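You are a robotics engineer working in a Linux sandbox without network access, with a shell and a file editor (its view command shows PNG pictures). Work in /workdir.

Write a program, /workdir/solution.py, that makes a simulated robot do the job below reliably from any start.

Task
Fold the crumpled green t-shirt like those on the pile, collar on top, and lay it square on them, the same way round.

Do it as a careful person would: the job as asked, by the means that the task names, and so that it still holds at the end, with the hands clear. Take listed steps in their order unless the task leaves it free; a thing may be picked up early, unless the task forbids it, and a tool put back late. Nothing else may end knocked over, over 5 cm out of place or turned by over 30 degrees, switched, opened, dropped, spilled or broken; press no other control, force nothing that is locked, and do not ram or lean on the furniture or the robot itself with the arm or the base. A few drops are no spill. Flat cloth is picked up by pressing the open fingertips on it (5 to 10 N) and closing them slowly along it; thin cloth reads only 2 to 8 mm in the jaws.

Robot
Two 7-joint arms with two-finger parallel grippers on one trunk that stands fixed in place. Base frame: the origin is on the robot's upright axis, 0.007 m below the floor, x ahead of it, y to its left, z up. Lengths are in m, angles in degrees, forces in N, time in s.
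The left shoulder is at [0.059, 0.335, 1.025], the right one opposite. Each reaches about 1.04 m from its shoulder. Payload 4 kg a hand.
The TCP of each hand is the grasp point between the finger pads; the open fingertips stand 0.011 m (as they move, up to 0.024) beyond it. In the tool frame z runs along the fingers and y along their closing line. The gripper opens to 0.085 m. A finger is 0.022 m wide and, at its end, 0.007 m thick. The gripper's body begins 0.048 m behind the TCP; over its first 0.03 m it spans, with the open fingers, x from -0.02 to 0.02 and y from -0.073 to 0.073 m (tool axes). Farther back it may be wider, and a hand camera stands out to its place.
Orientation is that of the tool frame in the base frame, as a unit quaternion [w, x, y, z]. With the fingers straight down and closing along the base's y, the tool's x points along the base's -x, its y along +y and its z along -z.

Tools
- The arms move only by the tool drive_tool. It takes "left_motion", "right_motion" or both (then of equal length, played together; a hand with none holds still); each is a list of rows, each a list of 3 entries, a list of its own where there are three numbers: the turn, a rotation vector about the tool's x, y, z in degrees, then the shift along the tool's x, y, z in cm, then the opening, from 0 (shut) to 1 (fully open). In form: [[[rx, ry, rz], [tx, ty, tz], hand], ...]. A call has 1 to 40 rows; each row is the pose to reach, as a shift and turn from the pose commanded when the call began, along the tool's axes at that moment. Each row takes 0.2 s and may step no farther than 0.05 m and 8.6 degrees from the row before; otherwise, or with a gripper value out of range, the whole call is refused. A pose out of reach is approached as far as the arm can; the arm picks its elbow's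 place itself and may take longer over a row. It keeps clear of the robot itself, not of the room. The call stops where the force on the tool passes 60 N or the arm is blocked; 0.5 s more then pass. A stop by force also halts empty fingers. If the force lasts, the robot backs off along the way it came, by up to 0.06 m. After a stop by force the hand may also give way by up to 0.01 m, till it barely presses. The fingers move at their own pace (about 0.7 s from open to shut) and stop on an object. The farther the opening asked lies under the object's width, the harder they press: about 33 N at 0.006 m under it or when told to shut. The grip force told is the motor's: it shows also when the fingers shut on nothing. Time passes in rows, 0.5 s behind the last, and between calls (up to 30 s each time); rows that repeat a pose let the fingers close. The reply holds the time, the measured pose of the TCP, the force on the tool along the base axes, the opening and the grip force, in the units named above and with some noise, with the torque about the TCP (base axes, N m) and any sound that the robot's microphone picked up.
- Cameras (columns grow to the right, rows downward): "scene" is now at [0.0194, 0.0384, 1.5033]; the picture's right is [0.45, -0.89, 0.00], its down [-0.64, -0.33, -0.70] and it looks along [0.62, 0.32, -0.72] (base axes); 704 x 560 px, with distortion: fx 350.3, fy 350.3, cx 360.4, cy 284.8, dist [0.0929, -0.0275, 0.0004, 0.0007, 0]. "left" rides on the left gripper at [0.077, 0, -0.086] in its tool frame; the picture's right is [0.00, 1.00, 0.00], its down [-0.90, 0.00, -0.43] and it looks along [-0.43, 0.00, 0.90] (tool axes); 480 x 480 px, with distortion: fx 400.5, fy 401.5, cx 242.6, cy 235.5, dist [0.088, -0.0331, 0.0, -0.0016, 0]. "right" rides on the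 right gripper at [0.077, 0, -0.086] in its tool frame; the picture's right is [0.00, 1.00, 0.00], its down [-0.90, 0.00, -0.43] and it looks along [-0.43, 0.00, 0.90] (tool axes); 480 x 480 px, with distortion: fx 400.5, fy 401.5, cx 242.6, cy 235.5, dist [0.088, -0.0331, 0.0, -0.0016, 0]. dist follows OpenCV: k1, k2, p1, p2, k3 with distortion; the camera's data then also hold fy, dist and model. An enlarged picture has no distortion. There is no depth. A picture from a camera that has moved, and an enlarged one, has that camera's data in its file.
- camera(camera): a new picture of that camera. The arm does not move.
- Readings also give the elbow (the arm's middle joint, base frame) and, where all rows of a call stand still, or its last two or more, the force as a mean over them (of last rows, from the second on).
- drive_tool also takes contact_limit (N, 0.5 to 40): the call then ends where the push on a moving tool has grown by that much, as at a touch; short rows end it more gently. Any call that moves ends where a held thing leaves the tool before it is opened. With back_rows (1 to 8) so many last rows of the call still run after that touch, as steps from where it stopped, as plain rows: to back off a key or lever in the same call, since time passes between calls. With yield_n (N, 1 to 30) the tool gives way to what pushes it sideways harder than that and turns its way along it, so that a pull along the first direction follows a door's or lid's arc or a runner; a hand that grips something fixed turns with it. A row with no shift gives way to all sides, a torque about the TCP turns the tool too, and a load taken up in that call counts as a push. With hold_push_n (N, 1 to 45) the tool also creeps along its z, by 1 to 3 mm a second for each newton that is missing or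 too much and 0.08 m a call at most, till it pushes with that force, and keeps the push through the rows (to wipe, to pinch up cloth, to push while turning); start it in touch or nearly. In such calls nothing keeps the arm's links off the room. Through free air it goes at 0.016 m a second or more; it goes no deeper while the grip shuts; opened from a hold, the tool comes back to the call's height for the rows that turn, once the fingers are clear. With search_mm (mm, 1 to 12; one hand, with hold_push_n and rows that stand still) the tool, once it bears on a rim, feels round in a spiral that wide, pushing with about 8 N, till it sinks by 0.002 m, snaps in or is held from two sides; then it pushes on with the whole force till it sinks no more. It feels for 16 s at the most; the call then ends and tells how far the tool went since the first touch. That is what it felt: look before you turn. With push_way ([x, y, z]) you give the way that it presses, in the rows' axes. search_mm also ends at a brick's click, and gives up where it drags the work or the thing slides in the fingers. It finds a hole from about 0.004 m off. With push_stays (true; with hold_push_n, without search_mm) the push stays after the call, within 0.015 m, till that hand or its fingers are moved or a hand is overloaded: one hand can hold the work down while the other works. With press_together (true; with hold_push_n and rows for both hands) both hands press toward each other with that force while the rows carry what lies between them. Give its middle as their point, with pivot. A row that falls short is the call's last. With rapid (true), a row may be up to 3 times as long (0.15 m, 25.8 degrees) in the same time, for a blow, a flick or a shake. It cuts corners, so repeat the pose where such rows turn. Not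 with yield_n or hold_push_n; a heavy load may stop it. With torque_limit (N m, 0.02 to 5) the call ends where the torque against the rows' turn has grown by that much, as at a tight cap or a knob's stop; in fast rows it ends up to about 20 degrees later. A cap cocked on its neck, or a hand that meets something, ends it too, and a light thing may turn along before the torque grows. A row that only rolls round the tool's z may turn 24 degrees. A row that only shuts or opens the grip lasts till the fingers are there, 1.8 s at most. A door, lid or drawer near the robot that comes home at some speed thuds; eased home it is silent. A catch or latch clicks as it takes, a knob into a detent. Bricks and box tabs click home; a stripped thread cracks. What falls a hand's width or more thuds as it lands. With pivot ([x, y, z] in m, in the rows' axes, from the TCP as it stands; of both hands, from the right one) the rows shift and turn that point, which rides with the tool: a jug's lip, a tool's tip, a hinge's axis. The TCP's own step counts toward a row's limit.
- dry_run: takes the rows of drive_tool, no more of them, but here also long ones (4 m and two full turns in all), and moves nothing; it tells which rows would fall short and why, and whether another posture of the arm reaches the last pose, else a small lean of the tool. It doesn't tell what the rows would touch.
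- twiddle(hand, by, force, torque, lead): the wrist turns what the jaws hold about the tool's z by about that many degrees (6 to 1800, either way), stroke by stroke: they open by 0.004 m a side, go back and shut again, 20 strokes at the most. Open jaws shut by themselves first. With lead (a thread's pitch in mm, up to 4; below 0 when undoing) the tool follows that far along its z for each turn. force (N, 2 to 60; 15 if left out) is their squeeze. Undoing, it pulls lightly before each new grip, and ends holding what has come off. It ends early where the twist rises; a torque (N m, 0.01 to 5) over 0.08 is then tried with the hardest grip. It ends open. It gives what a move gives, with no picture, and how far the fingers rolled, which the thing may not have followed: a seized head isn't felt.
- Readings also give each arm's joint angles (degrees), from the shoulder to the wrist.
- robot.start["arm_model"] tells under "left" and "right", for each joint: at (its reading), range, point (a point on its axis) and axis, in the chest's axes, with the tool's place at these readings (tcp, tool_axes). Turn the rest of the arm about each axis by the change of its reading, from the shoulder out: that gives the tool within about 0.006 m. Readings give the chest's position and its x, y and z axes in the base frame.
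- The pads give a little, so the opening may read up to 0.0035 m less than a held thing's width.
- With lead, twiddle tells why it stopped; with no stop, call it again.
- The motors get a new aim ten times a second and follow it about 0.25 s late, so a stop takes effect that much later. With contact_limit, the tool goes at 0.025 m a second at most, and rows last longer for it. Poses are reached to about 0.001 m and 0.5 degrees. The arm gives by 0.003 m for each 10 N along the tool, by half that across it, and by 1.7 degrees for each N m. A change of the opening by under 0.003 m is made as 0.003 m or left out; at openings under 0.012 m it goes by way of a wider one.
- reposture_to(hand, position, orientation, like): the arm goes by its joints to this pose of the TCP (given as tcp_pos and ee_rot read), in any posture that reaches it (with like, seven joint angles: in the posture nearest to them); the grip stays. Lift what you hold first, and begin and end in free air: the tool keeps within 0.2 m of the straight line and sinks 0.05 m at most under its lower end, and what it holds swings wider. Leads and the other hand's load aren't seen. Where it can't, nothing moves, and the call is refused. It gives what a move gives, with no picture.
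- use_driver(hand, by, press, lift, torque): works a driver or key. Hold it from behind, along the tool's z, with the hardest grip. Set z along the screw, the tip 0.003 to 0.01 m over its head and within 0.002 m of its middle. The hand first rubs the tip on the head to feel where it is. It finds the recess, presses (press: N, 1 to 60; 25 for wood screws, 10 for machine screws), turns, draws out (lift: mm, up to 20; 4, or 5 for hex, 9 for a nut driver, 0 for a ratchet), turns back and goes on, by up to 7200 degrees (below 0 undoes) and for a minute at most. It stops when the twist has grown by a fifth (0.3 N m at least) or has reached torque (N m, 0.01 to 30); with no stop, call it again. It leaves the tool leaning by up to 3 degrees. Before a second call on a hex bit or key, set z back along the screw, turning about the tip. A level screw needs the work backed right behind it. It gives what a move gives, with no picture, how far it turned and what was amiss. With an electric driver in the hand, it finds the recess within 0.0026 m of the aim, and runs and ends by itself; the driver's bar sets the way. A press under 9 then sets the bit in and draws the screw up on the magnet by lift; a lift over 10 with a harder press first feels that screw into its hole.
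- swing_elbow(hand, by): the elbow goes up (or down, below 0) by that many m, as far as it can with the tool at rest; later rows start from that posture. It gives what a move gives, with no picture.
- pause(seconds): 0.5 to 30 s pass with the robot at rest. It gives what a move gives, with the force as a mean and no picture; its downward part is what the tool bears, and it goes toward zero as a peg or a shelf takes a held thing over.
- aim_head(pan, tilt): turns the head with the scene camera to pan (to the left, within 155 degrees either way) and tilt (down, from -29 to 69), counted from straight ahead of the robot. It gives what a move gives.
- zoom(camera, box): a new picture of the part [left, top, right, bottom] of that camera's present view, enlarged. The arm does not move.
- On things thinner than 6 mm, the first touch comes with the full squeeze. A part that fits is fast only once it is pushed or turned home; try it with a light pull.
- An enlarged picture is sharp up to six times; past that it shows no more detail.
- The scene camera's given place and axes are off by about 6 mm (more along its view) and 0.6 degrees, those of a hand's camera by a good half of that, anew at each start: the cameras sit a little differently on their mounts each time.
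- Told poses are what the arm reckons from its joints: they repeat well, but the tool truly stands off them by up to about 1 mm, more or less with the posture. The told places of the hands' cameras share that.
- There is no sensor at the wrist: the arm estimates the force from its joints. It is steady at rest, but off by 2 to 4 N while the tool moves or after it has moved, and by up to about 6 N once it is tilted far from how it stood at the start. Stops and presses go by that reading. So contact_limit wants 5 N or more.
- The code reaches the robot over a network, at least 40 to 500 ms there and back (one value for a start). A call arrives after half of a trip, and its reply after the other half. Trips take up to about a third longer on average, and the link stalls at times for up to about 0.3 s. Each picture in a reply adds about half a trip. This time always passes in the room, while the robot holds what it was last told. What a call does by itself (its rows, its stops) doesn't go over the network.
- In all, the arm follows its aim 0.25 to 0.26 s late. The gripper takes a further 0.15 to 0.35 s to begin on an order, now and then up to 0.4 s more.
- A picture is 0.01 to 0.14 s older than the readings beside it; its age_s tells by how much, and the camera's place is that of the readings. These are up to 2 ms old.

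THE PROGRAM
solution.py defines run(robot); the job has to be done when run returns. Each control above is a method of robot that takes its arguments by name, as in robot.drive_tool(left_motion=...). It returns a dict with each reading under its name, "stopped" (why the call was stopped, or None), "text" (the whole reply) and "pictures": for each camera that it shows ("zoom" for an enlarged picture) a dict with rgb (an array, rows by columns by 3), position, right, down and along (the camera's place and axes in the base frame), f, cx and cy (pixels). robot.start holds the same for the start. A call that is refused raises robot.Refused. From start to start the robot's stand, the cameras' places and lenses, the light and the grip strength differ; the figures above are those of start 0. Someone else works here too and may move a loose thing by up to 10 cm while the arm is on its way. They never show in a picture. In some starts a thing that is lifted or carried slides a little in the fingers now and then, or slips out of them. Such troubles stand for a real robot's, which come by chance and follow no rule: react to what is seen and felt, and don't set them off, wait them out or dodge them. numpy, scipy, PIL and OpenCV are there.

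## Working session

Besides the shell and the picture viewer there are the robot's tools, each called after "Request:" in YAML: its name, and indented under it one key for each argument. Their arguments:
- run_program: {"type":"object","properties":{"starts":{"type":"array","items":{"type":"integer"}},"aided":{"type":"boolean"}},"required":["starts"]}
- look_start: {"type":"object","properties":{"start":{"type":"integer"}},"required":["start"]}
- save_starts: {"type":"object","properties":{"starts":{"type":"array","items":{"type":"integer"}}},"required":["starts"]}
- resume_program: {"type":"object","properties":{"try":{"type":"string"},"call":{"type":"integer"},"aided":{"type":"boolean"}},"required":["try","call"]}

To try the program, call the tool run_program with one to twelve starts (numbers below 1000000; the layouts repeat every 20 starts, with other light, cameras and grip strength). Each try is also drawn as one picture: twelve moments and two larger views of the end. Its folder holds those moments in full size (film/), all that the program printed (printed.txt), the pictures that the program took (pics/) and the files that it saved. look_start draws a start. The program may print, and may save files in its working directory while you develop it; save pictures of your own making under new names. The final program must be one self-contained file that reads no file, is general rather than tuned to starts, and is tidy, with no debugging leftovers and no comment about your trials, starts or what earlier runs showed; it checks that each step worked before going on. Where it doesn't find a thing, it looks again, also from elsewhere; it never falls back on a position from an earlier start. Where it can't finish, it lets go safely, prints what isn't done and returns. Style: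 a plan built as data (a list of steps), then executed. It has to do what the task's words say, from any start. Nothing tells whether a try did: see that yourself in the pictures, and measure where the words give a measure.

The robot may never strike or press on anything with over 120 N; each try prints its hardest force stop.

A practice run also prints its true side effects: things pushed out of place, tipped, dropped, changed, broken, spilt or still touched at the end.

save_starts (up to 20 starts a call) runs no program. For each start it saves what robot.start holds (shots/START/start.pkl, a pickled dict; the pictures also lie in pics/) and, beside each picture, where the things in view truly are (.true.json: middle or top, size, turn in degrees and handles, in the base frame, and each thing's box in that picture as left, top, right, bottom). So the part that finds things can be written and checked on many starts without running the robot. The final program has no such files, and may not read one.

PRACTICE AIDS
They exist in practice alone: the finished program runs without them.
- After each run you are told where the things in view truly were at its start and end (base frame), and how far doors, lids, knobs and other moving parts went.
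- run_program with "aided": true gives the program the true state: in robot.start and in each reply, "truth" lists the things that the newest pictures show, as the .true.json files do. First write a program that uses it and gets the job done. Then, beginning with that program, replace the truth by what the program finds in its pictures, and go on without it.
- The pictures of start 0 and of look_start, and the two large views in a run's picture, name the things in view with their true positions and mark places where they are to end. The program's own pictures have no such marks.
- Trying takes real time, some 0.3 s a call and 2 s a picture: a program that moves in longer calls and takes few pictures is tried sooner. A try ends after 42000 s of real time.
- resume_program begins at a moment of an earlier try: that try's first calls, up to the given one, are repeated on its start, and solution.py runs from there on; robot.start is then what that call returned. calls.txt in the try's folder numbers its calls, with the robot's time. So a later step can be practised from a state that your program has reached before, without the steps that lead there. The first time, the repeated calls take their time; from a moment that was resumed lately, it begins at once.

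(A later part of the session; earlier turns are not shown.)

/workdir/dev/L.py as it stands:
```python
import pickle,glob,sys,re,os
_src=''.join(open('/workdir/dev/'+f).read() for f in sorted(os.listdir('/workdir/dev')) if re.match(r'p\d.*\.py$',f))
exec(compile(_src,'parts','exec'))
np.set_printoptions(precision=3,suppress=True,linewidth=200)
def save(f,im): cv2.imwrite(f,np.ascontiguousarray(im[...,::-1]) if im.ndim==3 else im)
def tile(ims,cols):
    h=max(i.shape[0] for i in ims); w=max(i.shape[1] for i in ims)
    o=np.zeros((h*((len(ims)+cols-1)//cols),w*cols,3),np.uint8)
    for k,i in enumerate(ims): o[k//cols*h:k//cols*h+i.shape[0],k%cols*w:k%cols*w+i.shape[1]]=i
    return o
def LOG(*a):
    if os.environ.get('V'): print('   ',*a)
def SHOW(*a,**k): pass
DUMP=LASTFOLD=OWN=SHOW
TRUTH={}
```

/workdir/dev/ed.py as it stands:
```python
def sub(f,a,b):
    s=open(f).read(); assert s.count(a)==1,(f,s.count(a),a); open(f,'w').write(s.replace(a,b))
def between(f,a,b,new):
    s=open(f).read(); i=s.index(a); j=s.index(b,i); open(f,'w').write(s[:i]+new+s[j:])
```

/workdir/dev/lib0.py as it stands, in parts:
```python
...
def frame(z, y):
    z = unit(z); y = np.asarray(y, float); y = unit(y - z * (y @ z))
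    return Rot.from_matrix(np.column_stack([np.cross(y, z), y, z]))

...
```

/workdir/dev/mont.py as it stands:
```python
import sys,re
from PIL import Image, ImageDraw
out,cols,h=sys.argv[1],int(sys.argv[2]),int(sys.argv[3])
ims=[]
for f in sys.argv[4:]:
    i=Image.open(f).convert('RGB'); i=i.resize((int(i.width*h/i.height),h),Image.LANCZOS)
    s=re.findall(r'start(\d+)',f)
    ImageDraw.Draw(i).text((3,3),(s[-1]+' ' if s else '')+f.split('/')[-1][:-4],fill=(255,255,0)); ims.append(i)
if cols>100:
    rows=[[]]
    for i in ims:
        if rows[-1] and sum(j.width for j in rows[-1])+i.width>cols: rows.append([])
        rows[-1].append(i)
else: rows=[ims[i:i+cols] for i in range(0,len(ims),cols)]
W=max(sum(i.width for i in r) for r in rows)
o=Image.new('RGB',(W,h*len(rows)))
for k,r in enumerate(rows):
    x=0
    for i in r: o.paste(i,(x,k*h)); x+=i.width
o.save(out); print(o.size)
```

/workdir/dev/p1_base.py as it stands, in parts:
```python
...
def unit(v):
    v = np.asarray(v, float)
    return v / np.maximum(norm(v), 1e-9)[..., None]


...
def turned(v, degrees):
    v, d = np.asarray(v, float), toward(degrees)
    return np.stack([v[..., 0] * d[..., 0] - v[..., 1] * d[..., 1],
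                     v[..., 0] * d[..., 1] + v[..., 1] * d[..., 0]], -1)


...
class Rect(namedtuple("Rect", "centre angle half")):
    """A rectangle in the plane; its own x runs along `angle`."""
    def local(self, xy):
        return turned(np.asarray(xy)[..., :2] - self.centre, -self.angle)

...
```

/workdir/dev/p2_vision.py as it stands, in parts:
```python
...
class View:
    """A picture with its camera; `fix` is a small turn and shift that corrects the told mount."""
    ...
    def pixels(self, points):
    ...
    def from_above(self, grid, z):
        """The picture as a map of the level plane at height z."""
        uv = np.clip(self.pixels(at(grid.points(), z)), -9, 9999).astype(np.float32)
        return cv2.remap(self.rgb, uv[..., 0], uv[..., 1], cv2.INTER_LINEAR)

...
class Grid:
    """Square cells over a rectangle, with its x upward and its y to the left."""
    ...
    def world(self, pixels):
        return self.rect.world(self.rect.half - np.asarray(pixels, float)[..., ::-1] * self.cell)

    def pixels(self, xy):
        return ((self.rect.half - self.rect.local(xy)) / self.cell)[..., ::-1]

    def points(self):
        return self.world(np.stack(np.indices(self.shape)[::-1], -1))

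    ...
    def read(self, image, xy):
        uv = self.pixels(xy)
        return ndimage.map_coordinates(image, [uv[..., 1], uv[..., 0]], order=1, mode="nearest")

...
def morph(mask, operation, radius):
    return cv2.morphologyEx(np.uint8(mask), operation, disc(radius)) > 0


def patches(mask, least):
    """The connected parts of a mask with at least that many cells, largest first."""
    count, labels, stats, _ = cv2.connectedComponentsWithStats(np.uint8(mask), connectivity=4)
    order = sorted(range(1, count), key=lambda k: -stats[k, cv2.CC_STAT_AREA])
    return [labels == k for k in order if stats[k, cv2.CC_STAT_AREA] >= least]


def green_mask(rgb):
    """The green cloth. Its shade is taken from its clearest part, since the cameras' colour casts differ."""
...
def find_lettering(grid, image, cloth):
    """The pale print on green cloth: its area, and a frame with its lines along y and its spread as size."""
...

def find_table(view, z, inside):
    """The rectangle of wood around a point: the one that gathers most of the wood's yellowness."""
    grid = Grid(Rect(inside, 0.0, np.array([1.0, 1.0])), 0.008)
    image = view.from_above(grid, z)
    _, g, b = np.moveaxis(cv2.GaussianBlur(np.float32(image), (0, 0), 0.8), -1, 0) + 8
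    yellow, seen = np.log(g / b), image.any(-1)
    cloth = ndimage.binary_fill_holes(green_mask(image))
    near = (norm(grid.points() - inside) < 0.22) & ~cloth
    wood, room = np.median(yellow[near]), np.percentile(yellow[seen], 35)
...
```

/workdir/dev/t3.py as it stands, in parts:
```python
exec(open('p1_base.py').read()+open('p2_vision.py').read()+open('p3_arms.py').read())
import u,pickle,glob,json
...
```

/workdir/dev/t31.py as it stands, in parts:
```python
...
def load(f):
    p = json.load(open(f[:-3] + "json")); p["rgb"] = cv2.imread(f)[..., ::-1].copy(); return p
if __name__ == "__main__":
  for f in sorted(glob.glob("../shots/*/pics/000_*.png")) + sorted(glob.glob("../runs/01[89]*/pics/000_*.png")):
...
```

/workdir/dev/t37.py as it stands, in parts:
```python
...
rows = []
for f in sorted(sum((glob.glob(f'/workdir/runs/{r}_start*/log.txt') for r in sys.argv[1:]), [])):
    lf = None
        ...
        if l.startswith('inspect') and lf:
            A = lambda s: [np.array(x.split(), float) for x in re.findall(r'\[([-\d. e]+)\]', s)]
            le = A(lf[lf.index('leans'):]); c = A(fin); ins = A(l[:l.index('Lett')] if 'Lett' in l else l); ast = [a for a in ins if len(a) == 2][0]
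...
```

View /tmp/m.jpg

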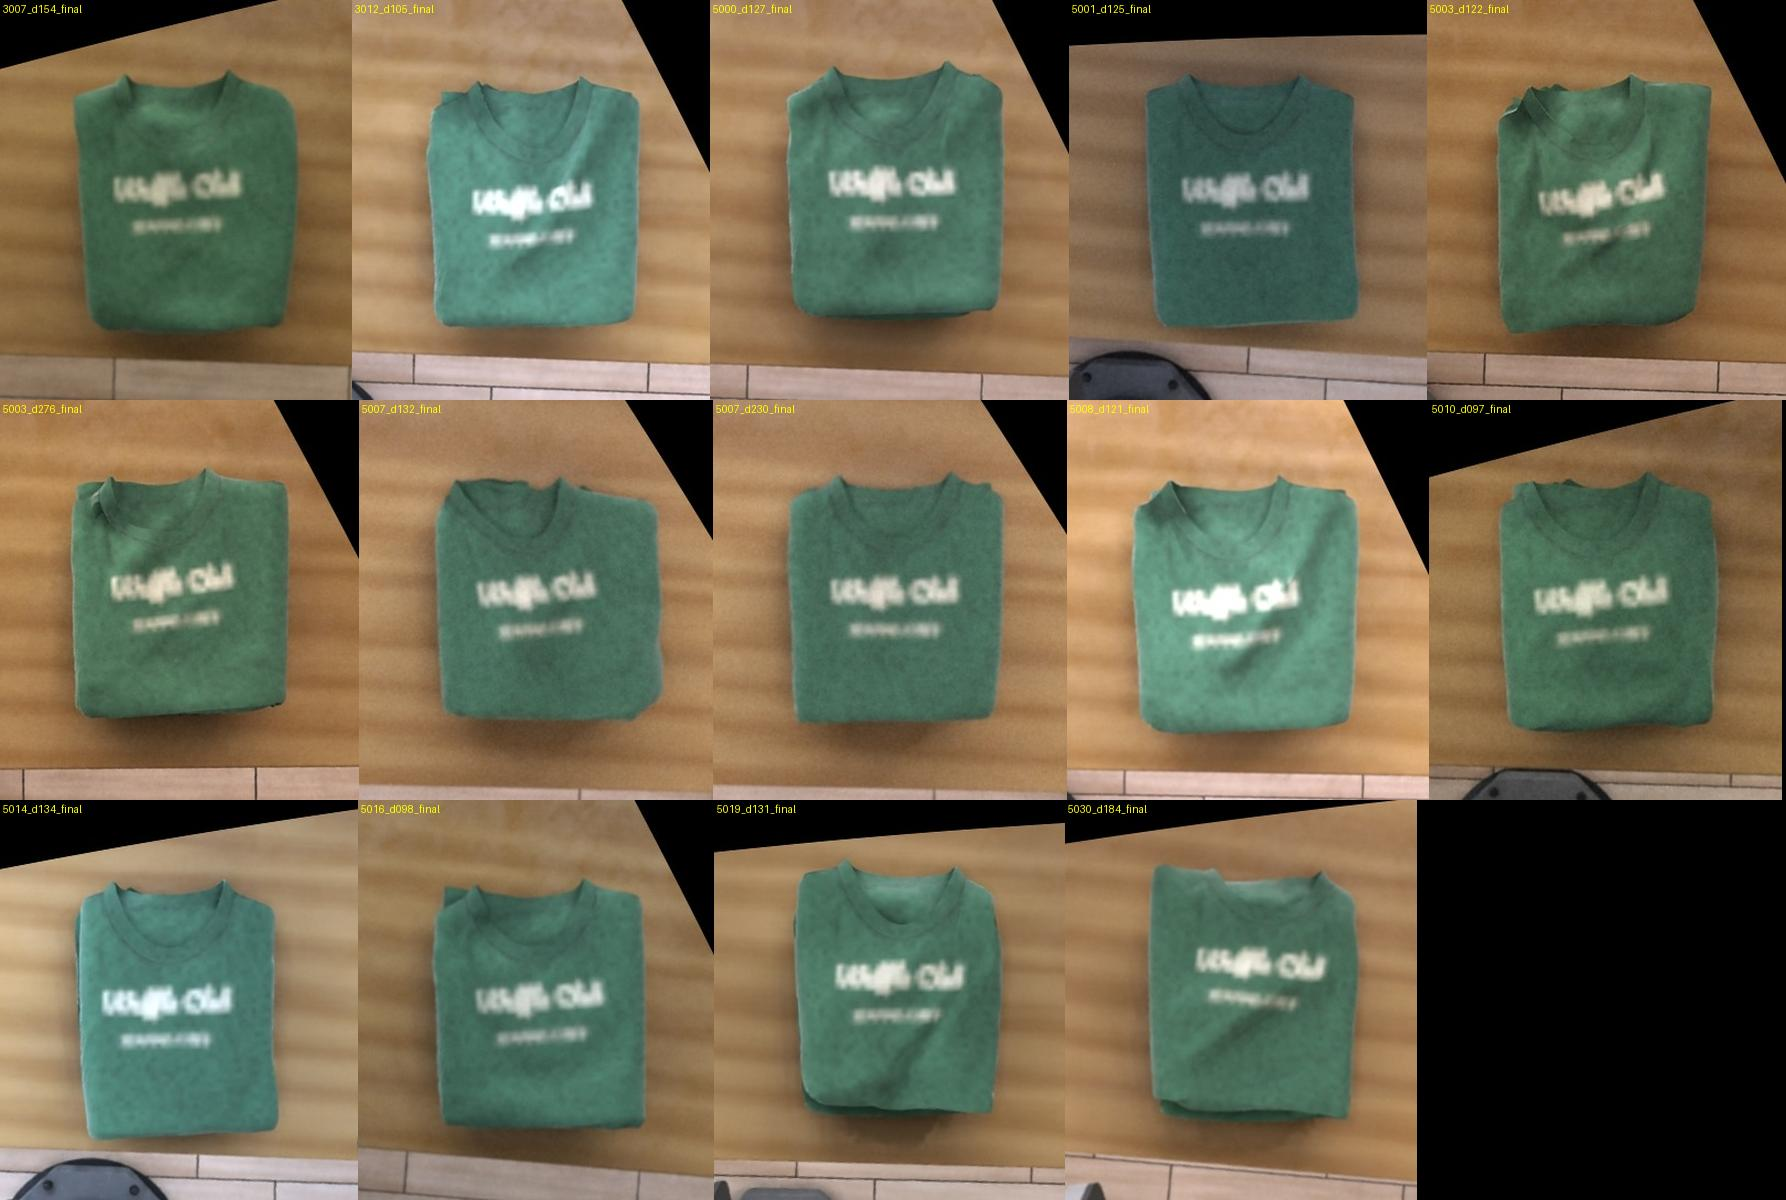

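```bash
cd /workdir/runs; grep -h "^half" 022_start*/log.txt | awk '{print $3,$5}' | uniq | tr '\n' ';'; echo; grep "^half" 022_start5030/log.txt | tail -1 | cut -c1-400; grep -v "^#\|^     \|^pile\|^miss\|^last" 022_start5003/log.txt | cut -c1-260 | sed -n 5,75p
```

```text
3.2 -0.004;3.8 -0.003;2.6 0.014;2.0 0.014;-2.9 0.005;-3.2 0.005;2.1 -0.005;1.6 -0.005;7.9 0.013;8.2 0.014;9.4 0.019;2.3 0.003;2.2 0.002;18.6 -0.014;-1.2 0.004;-1.4 0.003;-4.0 0.009;-3.6 0.009;-0.6 0.012;-0.8 0.013;8.0 0.006;4.1 0.011;4.7 0.012;4.0 0.007;4.0 0.008;2.9 0.005;2.8 0.005;-3.0 -0.006;-2.9 -0.005;-2.6 -0.006;
half: slope -2.6 top -0.006 fold [-0.238 -0.236 -0.236 -0.237 -0.238 -0.239 -0.239 -0.238 -0.236] hem {1: -0.02901179594068279, -1: -0.03595325993995689} width -0.20427903211483614 0.20149726069126897 laid [0.009 0.012] 3.319149212761886 own [[-0.049, 0.15], [-0.04, -0.149], [-0.14, -0.185], [-0.112, 0.191], [-0.012, -0.007]]
match 0.41 up 0 cover 0.27
plan 0 cost 124 skew -8 ('left', 'right') tilt 0.0 grip 0
match 1.02 up 1 cover 0.64
flat? [0.002 0.087] [0.04  0.147] [ True  True  True  True]
holds [('top', 0.012, array([0.006, 0.006]), array([ 0.19, -0.16])), ('hem', 0.269, array([0.012, 0.212]), array([ 0.15, -0.15])), ('side', 0.049, array([0.012, 0.012]), array([0.23, 0.15])), ('side', 0.285, array([0.048, 0.212]), array([-0.23, -0.15]))]
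hold top
rejected cost 525 48 room 0.021 False
rejected cost 533 48 room 0.021 False
hold side
plan 0 cost 300 skew -48 ('left', 'right') tilt 0.0 grip 18
match 1.28 up 1 cover 0.99
flat? [0.003 0.004] [0.002 0.018] [ True  True  True  True]
holds [('top', 0.028, array([0.007, 0.021]), array([ 0.19, -0.19]))]
hold top
STEP fold its lower half under 139.7
plan 0 cost 317 skew 48 ('left', 'right') tilt 25.0 grip 122
REPINCH {'right': 0.0018}
REPINCH {'right': 0.0021}
REPINCH {'right': 0.0021}
SETBACK the fingers get too little cloth
STEP have the shirt lie clear of the pile 174.1
STEP spread the shirt face up 174.1
match 1.57 up 1 cover 0.93
holds [('top', 0.016, array([0.007, 0.009]), array([ 0.19, -0.19])), ('hem', 0.121, array([0.006, 0.069]), array([ 0.15, -0.15])), ('side', 0.038, array([0.007, 0.006]), array([0.23, 0.15])), ('side', 0.101, array([0.007, 0.069]), array([-0.23, -0.15]))]
hold top
hold side
plan 0 cost 312 skew -48 ('left', 'right') tilt 0.0 grip 36
match 1.47 up 1 cover 1.03
flat? [0.002 0.008] [0.004 0.002] [ True  True  True  True]
holds [('top', 0.022, array([0.007, 0.015]), array([ 0.19, -0.19]))]
hold top
STEP fold its lower half under 208.5
plan 0 cost 328 skew 48 ('left', 'right') tilt 25.0 grip 133
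half: slope 7.9 top 0.013 fold [-0.221 -0.221 -0.221 -0.22  -0.22  -0.221 -0.221 -0.221 -0.221] hem {1: -0.017401251201872053, -1: -0.01106691796094536} width -0.1996950389290676 0.20534644591149914 laid [-0.002 -0.01 ] -4.09579818647839 own [[-0.023, 0.149], 
STEP slide the pile to where both hands reach 240.4
half: slope 7.9 top 0.013 fold [-0.221 -0.221 -0.221 -0.22  -0.22  -0.221 -0.221 -0.221 -0.221] hem {1: -0.017401251201872053, -1: -0.01106691796094536} width -0.1996950389290676 0.20534644591149914 laid [-0.002 -0.01 ] -4.09579818647839 own [[-0.023, 0.149], 
STEP measure the pile from above 257.9
STEP fold the sides under and lay it on the pile 269.9
half: slope 8.2 top 0.014 fold [-0.221 -0.221 -0.22  -0.22  -0.22  -0.221 -0.221 -0.221 -0.221] hem {1: -0.01704016610862892, -1: -0.01108852968914209} width -0.19991045518318623 0.20553530467748568 laid [-0.002 -0.01 ] -4.074722427836974 own [[-0.023, 0.148],
STEP smooth it down 305.7
laid nearC [94 78] nearW [-123   82] farC [  98 -100] farW [-103  -82] neck [100  14] h 34 seen 0.034
STEP have it lie neat and square on the pile 315.8
final nearC [94 78] nearW [-123   82] farC [  98 -100] farW [-103  -82] neck [100  14] h 34 seen 0.034
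inspect [ 0.004 -0.001  0.009  0.008] [-0.001 -0.005 -0.005 -0.004] [-0.004 -0.002] 9.2 thick 0.034
SETBACK the shirt does not lie square on the pile
STEP have the shirt lie clear of the pile 319.9
push left lean 20 aside 0 roll 0 gap 0.09 touch 0.0970 stroke 0.138 of 0.149
STEP spread the shirt face up 355.6
match 0.34 up 1 cover 0.30
plan 0 cost 124 skew -8 ('left', 'right') tilt 0.0 grip 0
match 0.85 up 0 cover 0.75
holds [('top', 0.039, array([0.017, 0.022]), array([ 0.23, -0.23])), ('hem', 0.058, array([0.011, 0.002]), array([ 0.15, -0.15])), ('side', 0.053, array([0.017, 0.011]), array([0.23, 0.15])), ('side', 0.049, array([0.022, 0.002]), array([-0.23, -0.15]))]
hold top
rejected cost 486 48 room 0.019 False
rejected cost 495 56 room 0.037 False
hold side
rejected cost 316 -48 room 0.018 False
rejected cost 336 -48 room 0.018 False
plan 2 cost 340 skew -48 ('left', 'right') tilt 40.0 grip 29
REPINCH {'right': 0.0}
REPINCH {'right': 0.0}
SETBACK the arms would be in each other's way
STEP have the shirt lie clear of the pile 469.1
STEP spread the shirt face up 469.1
match 0.77 up 0 cover 0.93
holds [('top', 0.028, array([0.021, 0.007]), array([ 0.19, -0.19])), ('hem', 0.098, array([0.018, 0.035]), array([ 0.15, -0.15])), ('side', 0.085, array([0.042, 0.018]), array([0.23, 0.15])), ('side', 0.063, array([0.003, 0.035]), array([-0.23, -0.15]))]
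hold top
hold side
plan 0 cost 315 skew -48 ('left', 'right') tilt 40.0 grip 36
SETBACK the arms would be in each other's way
STEP have the shirt lie clear of the pile 503.2
```

```bash
cd /workdir/runs; grep -B22 "SETBACK the arms" 022_start5003/log.txt | grep -v "truth\|^pile\|^miss\|^holds" | cut -c1-170 | head -50; python ../dev/mont.py /tmp/m.jpg 6 300 $(ls 022_start5003/d*_{open,flat,half}.jpg | sort) $(ls 022_start5007/d*_{open,flat,half}.jpg | sort | head -4)
```

```text
#166 t=434 drive_tool rows 3 real 25 sim 1.2  
      r [0.371 0.327 0.75 ] hd 100 ln 12 w 0.0301 F [1.1, 0.4, 2.6] g 0.1 j [52, 69, -30, 46, 23, 60, 29]
#167 t=436 drive_tool rows 3 real 52 sim 2.2 {'hold_push_n': 6.5} 
      r [0.372 0.328 0.748] hd 100 ln 12 w 0.0000 F [2.4, -1.3, 5.9] g 32.0 j [52, 69, -29, 46, 23, 59, 28]
REPINCH {'right': 0.0}
#168 t=438 drive_tool rows 3 real 51 sim 2.4  
      r [0.378 0.333 0.766] hd 100 ln 12 w 0.0301 F [1.5, 0.3, 2.3] g 0.1 j [52, 69, -30, 43, 23, 63, 30]
      err mm {'l': array([0., 0., 0.]), 'r': array([-2., -0., -3.])}
#169 t=440 drive_tool rows 3 real 24 sim 1.2  
      r [0.38  0.333 0.75 ] hd 100 ln 12 w 0.0301 F [0.7, 1.4, 3.1] g 0.1 j [52, 70, -29, 43, 23, 62, 30]
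#170 t=446 drive_tool rows 3 real 131 sim 6.0 {'hold_push_n': 6.5} 
      r [0.381 0.335 0.75 ] hd 100 ln 12 w 0.0028 F [3.2, -0.6, 6.8] g 12.2 j [52, 70, -29, 43, 23, 61, 30]
#171 t=455 drive_tool rows 33 real 167 sim 9.6  
      l [0.949 0.356 1.225] hd 50 ln 58 w 0.0028 F [0.9, 0.8, -1.4] g 4.9 j [-2, 47, -3, 27, 3, 49, -49]
      r [0.724 0.158 1.229] hd 160 ln 48 w 0.0024 F [0.8, 1.7, -0.3] g 10.6 j [30, 43, -26, 27, 24, 64, 117]
      err mm {'l': array([ 1., -1., -7.]), 'r': array([-2.,  0., -3.])}
#172 t=455 zoom rows 0 real 2 sim 0.0  
#173 t=461 drive_tool rows 22 real 90 sim 5.9  
      l [0.64  0.699 0.767] hd 50 ln 40 w 0.0028 F [-1.0, 0.1, -0.3] g 4.8 j [-58, 74, -26, 42, -16, 72, 5]
      r [0.418 0.499 0.77 ] hd 160 ln 62 w 0.0024 F [-1.1, 1.4, 2.4] g 10.6 j [94, 81, 43, 55, 48, 12, 14]
      err mm {'l': array([-1., -1., -5.]), 'r': array([-0., -1., -4.])}
SETBACK the arms would be in each other's way
--
plan 0 cost 315 skew -48 ('left', 'right') tilt 40.0 grip 36
#180 t=476 drive_tool rows 17 real 12 sim 6.7 {'rapid': True} 
      l [0.809 0.285 0.765] hd -4 ln 9 w 0.0297 F [-0.9, 2.0, 0.3] g 0.0 j [-3, 72, -26, 34, 26, 69, -8]
      r [0.508 0.279 0.77 ] hd 53 ln 27 w 0.0304 F [1.9, 1.0, 0.8] g 0.1 j [52, 57, -3, 70, 5, 26, -4]
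      err mm {'l': array([-3., -1., -3.]), 'r': array([-1., -0., -1.])}
#181 t=478 drive_tool rows 3 real 25 sim 1.9  
      l [0.812 0.286 0.751] hd -4 ln 9 w 0.0297 F [-1.7, 1.8, 3.2] g 0.2 j [-3, 73, -25, 33, 26, 68, -8]
      r [0.509 0.281 0.753] hd 53 ln 27 w 0.0304 F [1.6, -1.1, 2.7] g 0.1 j [52, 59, -2, 70, 5, 24, -4]
#182 t=484 drive_tool rows 3 real 97 sim 6.0 {'hold_push_n': 6.5} 
      l [0.813 0.287 0.751] hd -3 ln 9 w 0.0035 F [-1.4, 2.4, 5.8] g 39.7 j [-2, 73, -25, 33, 26, 68, -8]
      r [0.51  0.285 0.753] hd 54 ln 27 w 0.0032 F [0.7, -0.1, 7.1] g 6.8 j [52, 59, -3, 69, 5, 24, -3]
      err mm {'l': array([1., 1., 2.]), 'r': array([1., 5., 0.])}
#183 t=490 drive_tool rows 23 real 92 sim 6.1  
      l [0.989 0.311 1.229] hd 37 ln 65 w 0.0035 F [0.3, 0.8, -1.2] g 40.4 j [-3, 51, -21, 26, 23, 40, -46]
      r [0.767 0.109 1.226] hd 94 ln 50 w 0.0032 F [1.6, 2.2, 2.4] g 7.4 j [26, 42, -19, 30, 17, 59, 57]
      err mm {'l': array([ 0., -2., -4.]), 'r': array([ 0., -4., -6.])}
#184 t=490 zoom rows 0 real 2 sim 0.0  
#185 t=496 drive_tool rows 24 real 92 sim 6.4  
      l [0.641 0.699 0.768] hd 37 ln 40 w 0.0032 F [0.3, -0.6, -1.0] g 40.0 j [-62, 78, -46, 41, 6, 71, 9]
      r [0.419 0.499 0.769] hd 94 ln 63 w 0.0032 F [1.0, -0.6, 3.1] g 7.3 j [96, 83, 50, 55, 30, 9, -40]
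      err mm {'l': array([ 1., -1., -3.]), 'r': array([ 0., -1., -5.])}
SETBACK the arms would be in each other's way
(1926, 1200)
```

View /tmp/m.jpg

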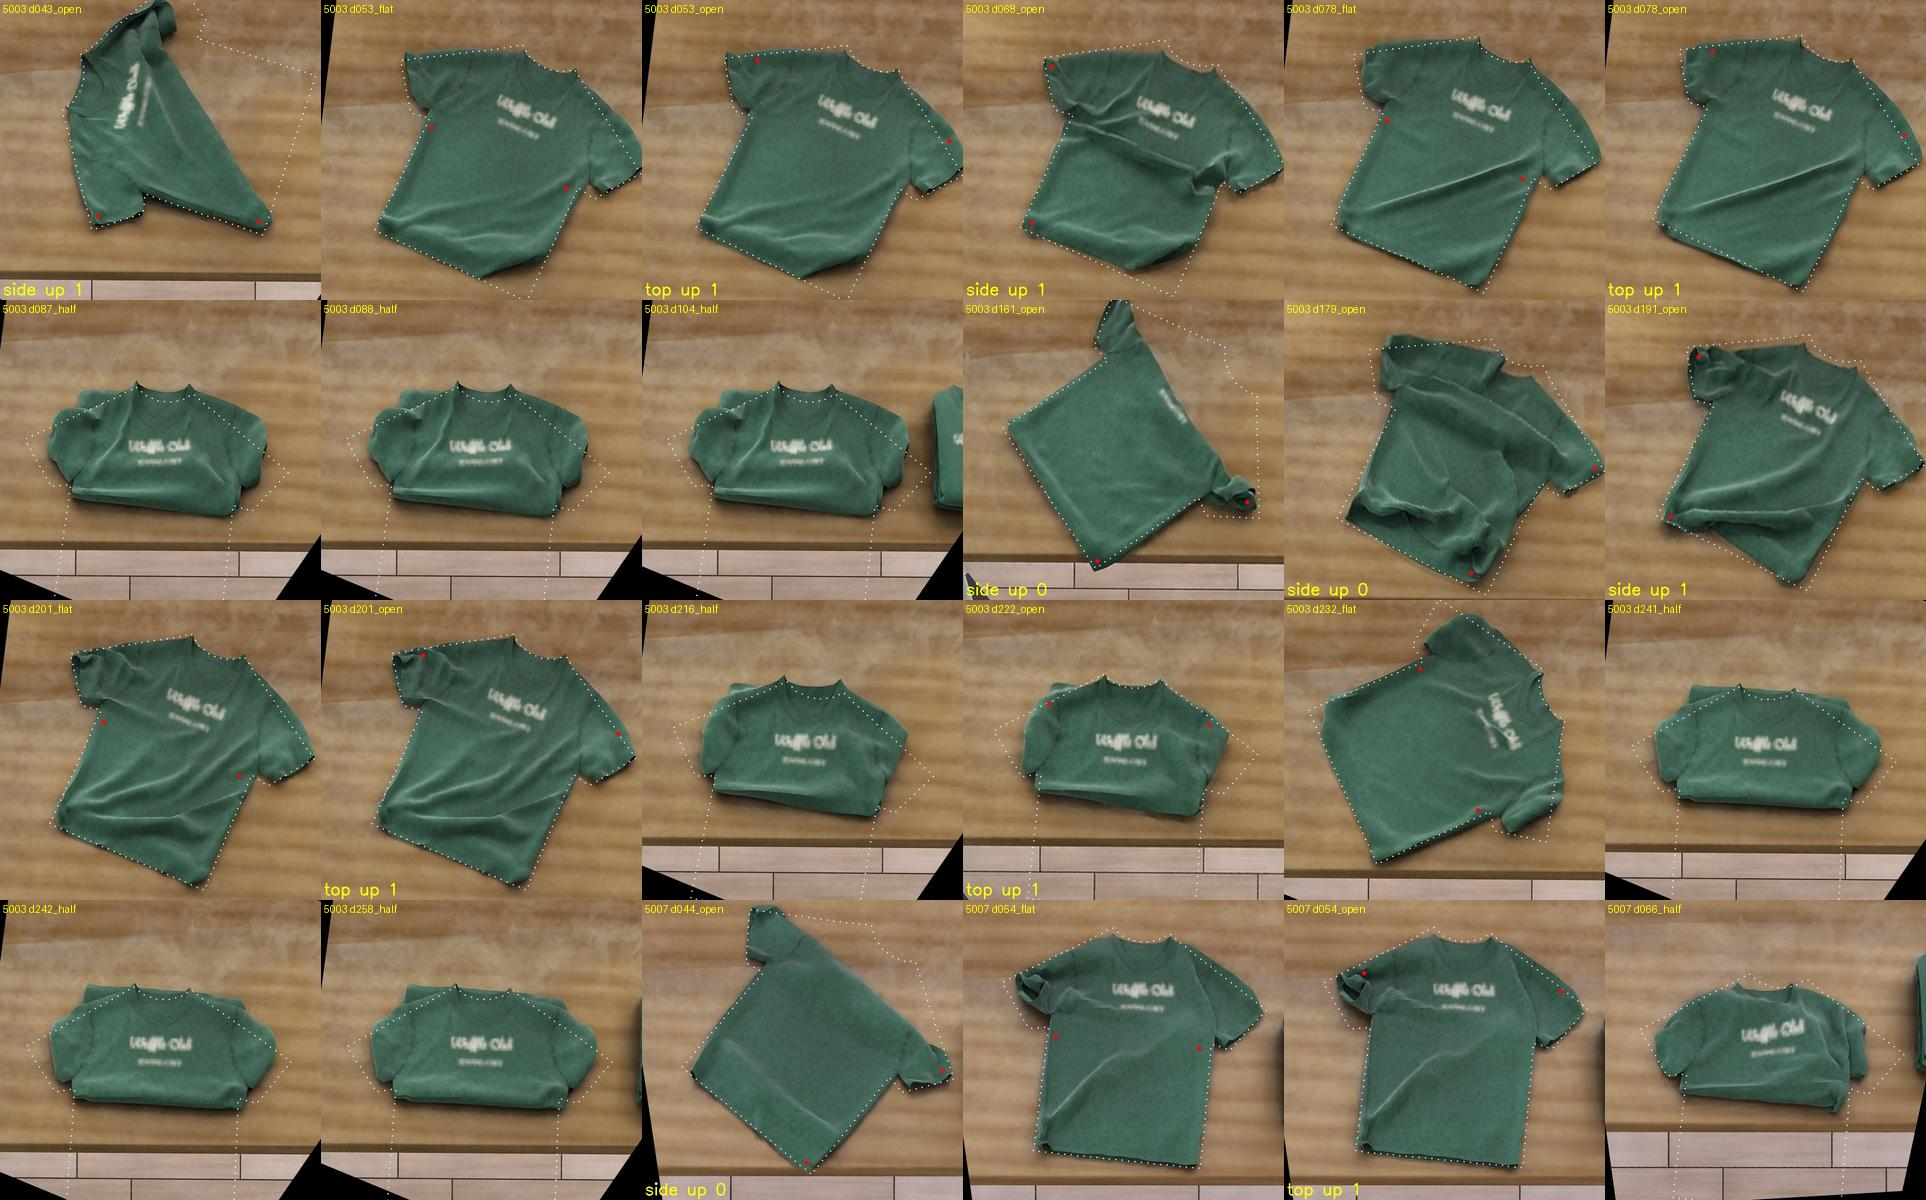

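```bash
cd /workdir/dev; cat > t38.py <<'EOF'
from L import *
def finals(runs):
    for d in sorted(sum((glob.glob(f'/workdir/runs/{r}_start*') for r in runs), [])):
        n = 0; bare = None; scans = []
        for l in open(d + '/log.txt'):
            if l[0] == '#': n = int(l.split()[0][1:])
            if l.startswith('STEP fold the'): bare = n
            if l.startswith('final nearC'):
                c = [np.array(x.split(), float) for x in re.findall(r'\[([-\d. e]+)\]', l)]
                yield d.split('/')[-1].replace('_start', ' '), d + '/k%03d_scan.pkl' % bare, d + '/k%03d_scan.pkl' % n, c
def top(f, h):
    pics, st, z, tr = pickle.load(open(f, 'rb')); st = Rect(*st); g = Grid(st._replace(half=st.half + .03), .001)
    return g, [View(p).from_above(g, z + h) for p in pics]
if __name__ == '__main__':
    ims = []
    for name, b, f, c in finals(['022']):
        for k, h in ((b, -.008), (f, .015))[(len(ims) > 2):]:
            g, I = top(k, h); im = I[1]; l = np.log(np.float32(im).sum(-1) + 8)
            r = cv2.GaussianBlur(l, (0, 0), 1.0) - cv2.GaussianBlur(l, (0, 0), 2.5)
            o = np.vstack([im[:150], np.uint8(np.clip(128 + 3000 * r, 0, 255))[:150, :, None].repeat(3, 2)]); o = cv2.resize(o, None, fx=1.3, fy=1.3)
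            cv2.putText(o, name + ' %d' % c[4][1], (2, 14), 0, .5, (255, 255, 0)); ims.append(o)
    save('/tmp/m.jpg', tile(ims, 6))
EOF
python t38.py
```

```text
Traceback (most recent call last):
  File "/workdir/dev/t38.py", line 18, in <module>
    g, I = top(k, h); im = I[1]; l = np.log(np.float32(im).sum(-1) + 8)
           ~~~^^^^^^
  File "/workdir/dev/t38.py", line 12, in top
    pics, st, z, tr = pickle.load(open(f, 'rb')); st = Rect(*st); g = Grid(st._replace(half=st.half + .03), .001)
                                  ~~~~^^^^^^^^^
FileNotFoundError: [Errno 2] No such file or directory: '/workdir/runs/022_start3007/k155_scan.pkl'
```

View /tmp/m.jpg

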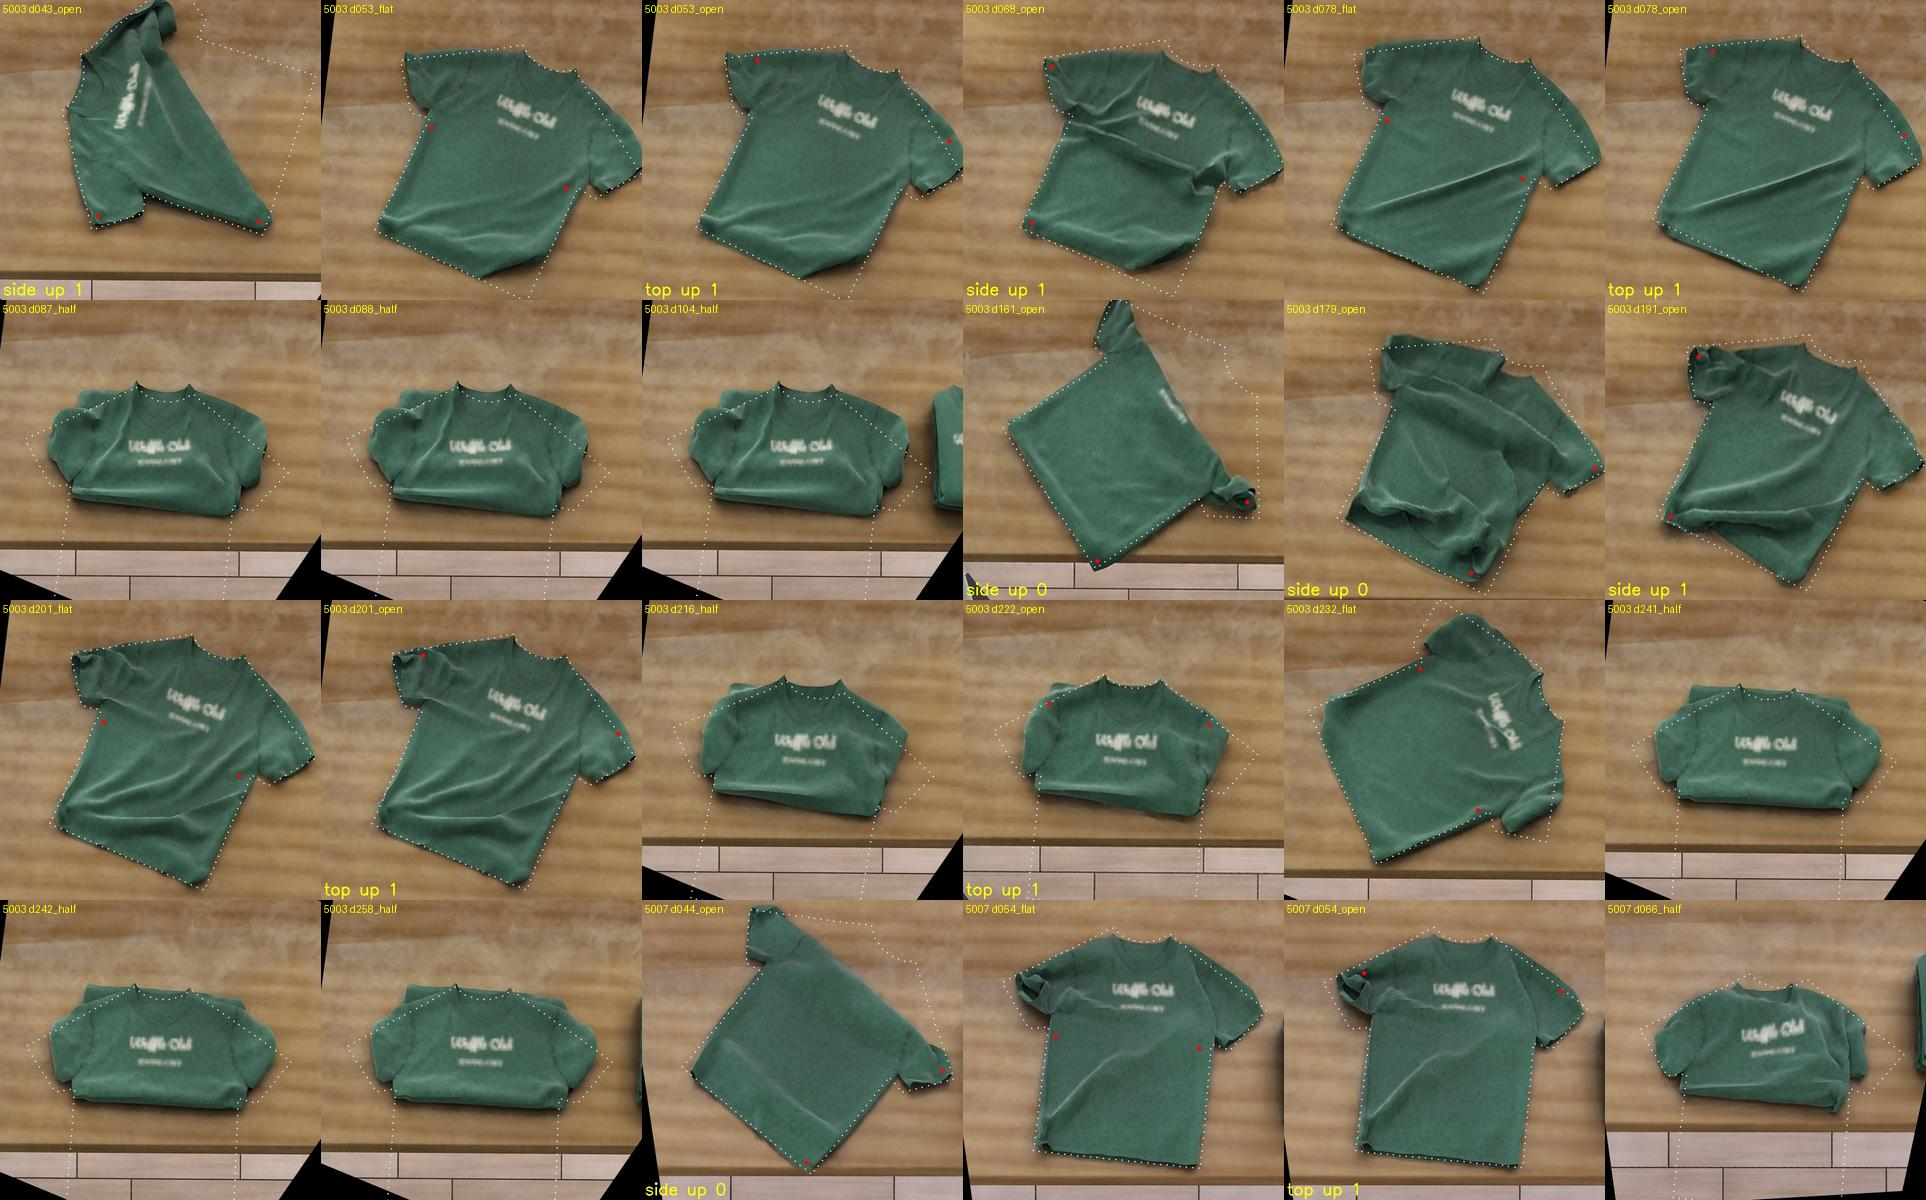

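```bash
cd /workdir/dev; python - <<'EOF'
from ed import *
sub('t38.py', "d + '/k%03d_scan.pkl' % n, c", "max(f for f in glob.glob(d + '/k*_scan.pkl') if int(f.split('/k')[-1][:3]) <= n), c")
EOF
python t38.py
```

```text
(no output)
```

View /tmp/m.jpg

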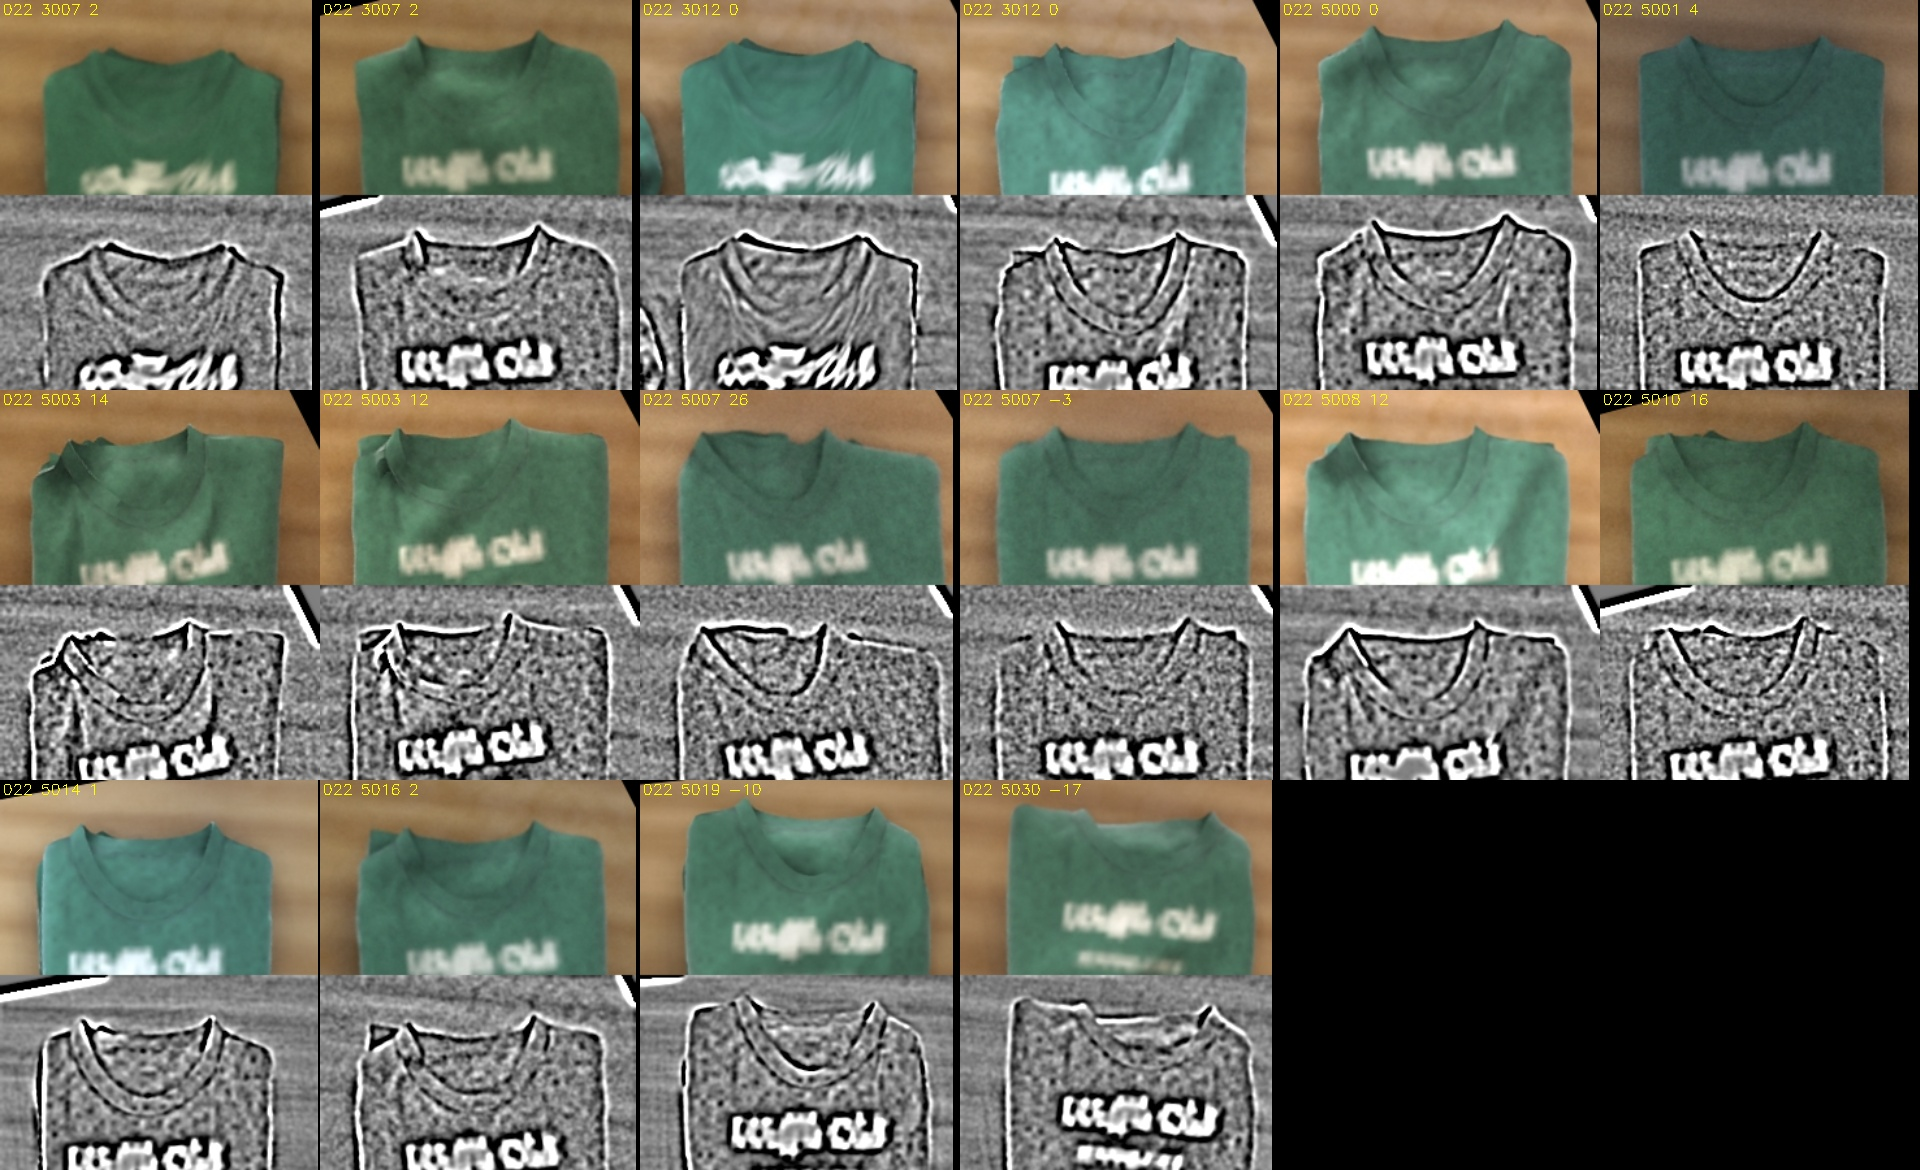

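```bash
cd /workdir/dev; cat > /tmp/e.py <<'EOF'
from ed import *
sub('p2_vision.py', '''def find_table(view, z, inside):''', '''def find_collar(grid, image, cloth, chest):
    """The middle of the collar, which shows above the print as a U of two dark seams; the grid's x points to it."""
    light = np.log(np.float32(image).sum(-1) + 8)
    dark = cv2.GaussianBlur(light, (0, 0), 3.5) - cv2.GaussianBlur(light, (0, 0), 1.3)
    dark = np.tanh(dark / 0.015) * morph(cloth, cv2.MORPH_ERODE, 0.005 / grid.cell)
    above = Rect(chest, grid.rect.angle, None)
    bottoms = Grid(Rect(np.array([0.064, 0.0]), 0.0, np.array([0.012, 0.024])), 0.002).points().reshape(-1, 1, 2)
    across, found = np.linspace(-0.95, 0.95, 41), []
    for width, shear in product(np.arange(0.042, 0.06, 0.003), np.arange(-0.6, 0.61, 0.1)):
        rise = 0.036 * across ** 2 + 0.014 * across ** 4
        rim = np.column_stack([rise, width * across + shear * rise])
        outward = turned(unit(np.gradient(rim, axis=0)), 90.0)
        scores = sum(weight * grid.read(dark, above.world(bottoms + rim + out * outward)).mean(1)
                     for out, weight in ((0.0, 1), (0.006, -1), (0.0125, 1)))
        found.append((scores.max(), above.world(bottoms[scores.argmax(), 0] + 0.035 * np.array([1.0, shear]))))
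        found[-1] += (above.world(bottoms[scores.argmax()] + rim), bottoms[scores.argmax(), 0], width, shear)  # dbg
    global CF; CF = max(found, key=lambda option: option[0])  # dbg
    return max(found, key=lambda option: option[0])[1]


def find_table(view, z, inside):''')
EOF
PYTHONPATH=. python /tmp/e.py; cat > t39.py <<'EOF'
from t38 import *
import L, time
ims = []; E = []
for name, b, f, c in finals(sys.argv[1:]):
    try:
        g0, I0 = top(b, -.008); l0 = find_lettering(g0, I0[1], patches(green_mask(I0[1]), 1000)[0])
    except Exception: continue
    g, I = top(f, .016); im = I[1].copy(); m = patches(green_mask(im), 1000)[0]; le = find_lettering(g, im, m); t = time.time()
    p = find_collar(g, im, m, le.frame.centre); P = g.rect._replace(centre=l0.frame.centre); q = 1000 * P.local(p); E.append(q - c[4])
    print(name, c[4], np.int32(q), '%.2f' % L.CF[0], np.int32(1000 * L.CF[3]), '%.3f %.1f' % L.CF[4:], end=' | ')
    for s in L.CF[2][::2]: cv2.circle(im, tuple(int(v) for v in g.pixels(s)), 0, (255, 0, 0))
    im = im[:140].copy(); cv2.putText(im, name + ' %d %d' % (c[4][1], q[1]), (2, 14), 0, .45, (255, 255, 0)); ims.append(im)
print('\n', np.mean(E, 0), np.std(E, 0), np.abs(E).max(0), time.time() - t); save('/tmp/m.jpg', tile(ims, 8))
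EOF
python t39.py 018 019 022
```

```text
018 107 [ 76. -29.] [89  3] 1.64 [57  8] 0.048 -0.1 | 018 2009 [111.   8.] [98  5] 1.04 [54 12] 0.048 -0.3 | 018 2014 [103.   2.] [88 -3] 1.46 [57 -8] 0.045 -0.0 | 018 2019 [116.   7.] [112 -11] 1.64 [ 57 -16] 0.048 0.2 | 018 3002 [105.  18.] [ 97 -20] 1.21 [ 56 -22] 0.045 -0.0 | 018 3003 [105.  -5.] [102   0] 1.08 [56  2] 0.045 -0.1 | 018 3004 [112.   6.] [98 26] 1.04 [56 24] 0.042 -0.1 | 018 3005 [104. -17.] [95 12] 1.44 [60  0] 0.048 0.2 | 018 3006 [115.   5.] [107  -8] 1.51 [57 -8] 0.048 0.1 | 018 3009 [109.   7.] [101   9] 1.27 [57  0] 0.048 0.3 | 019 3000 [114. -16.] [113 -17] 1.08 [ 57 -16] 0.051 0.2 | 019 3007 [118. -12.] [127 -11] 1.03 [ 66 -10] 0.045 0.1 | 019 3008 [103.  -4.] [96 -6] 1.35 [60 -8] 0.051 0.1 | 019 3010 [97.  6.] [88  2] 1.51 [60 -2] 0.045 0.2 | 019 3010 [106.  -2.] [102  -5] 1.52 [60 -8] 0.048 -0.0 | 019 3011 [99. 14.] [89  7] 1.52 [57  0] 0.048 0.3 | 019 3011 [103.  13.] [91 13] 1.38 [54  5] 0.045 0.1 | 019 3012 [104.  -3.] [111   4] 1.12 [72  2] 0.042 0.2 | 019 3013 [116.  -1.] [110  -1] 1.20 [57 -8] 0.051 0.1 | 019 3014 [101.   1.] [98  6] 1.28 [64 10] 0.042 -0.1 | 019 3015 [94. 14.] [92 22] 1.04 [56  5] 0.051 0.3 | 019 3016 [102.   7.] [99 -1] 1.26 [56 -2] 0.048 0.1 | 019 3017 [98. -6.] [88 -7] 1.62 [57 -5] 0.048 -0.0 | 019 3019 [119. -13.] [117 -13] 1.55 [56 -8] 0.048 0.1 | 019 3019 [118.   9.] [110   7] 1.12 [56  5] 0.051 -0.2 | 022 3007 [111.   2.] [100  10] 0.99 [56  2] 0.054 0.2 | 022 3012 [97.  0.] [85  0] 1.39 [57 -5] 0.042 0.2 | 022 5000 [111.   0.] [99  0] 1.41 [54  2] 0.042 -0.0 | 022 5001 [107.   4.] [101   4] 1.50 [60 -2] 0.045 0.1 | 022 5003 [100.  14.] [85 15] 1.23 [54  8] 0.048 0.3 | 022 5003 [104.  12.] [98 20] 1.15 [56 10] 0.051 0.3 | 022 5007 [94. 26.] [91 23] 1.68 [56 12] 0.042 0.3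 | 022 5007 [100.  -3.] [90  0] 1.21 [56  2] 0.045 -0.0 | 022 5008 [101.  12.] [89 10] 1.23 [56  2] 0.042 0.1 | 022 5010 [96. 16.] [88 14] 1.19 [57  2] 0.048 0.2 | 022 5014 [102.   1.] [92  0] 1.42 [60 -5] 0.048 0.1 | 022 5016 [98.  2.] [92 14] 1.32 [57  2] 0.057 0.5 | 022 5019 [116. -10.] [110 -12] 1.42 [ 57 -10] 0.045 0.2 | 022 5030 [118. -17.] [119 -24] 1.01 [ 56 -12] 0.057 -0.0 | 
 [-5.808  0.617] [ 6.035 11.392] [14.856 38.501] 0.20202898979187012
```

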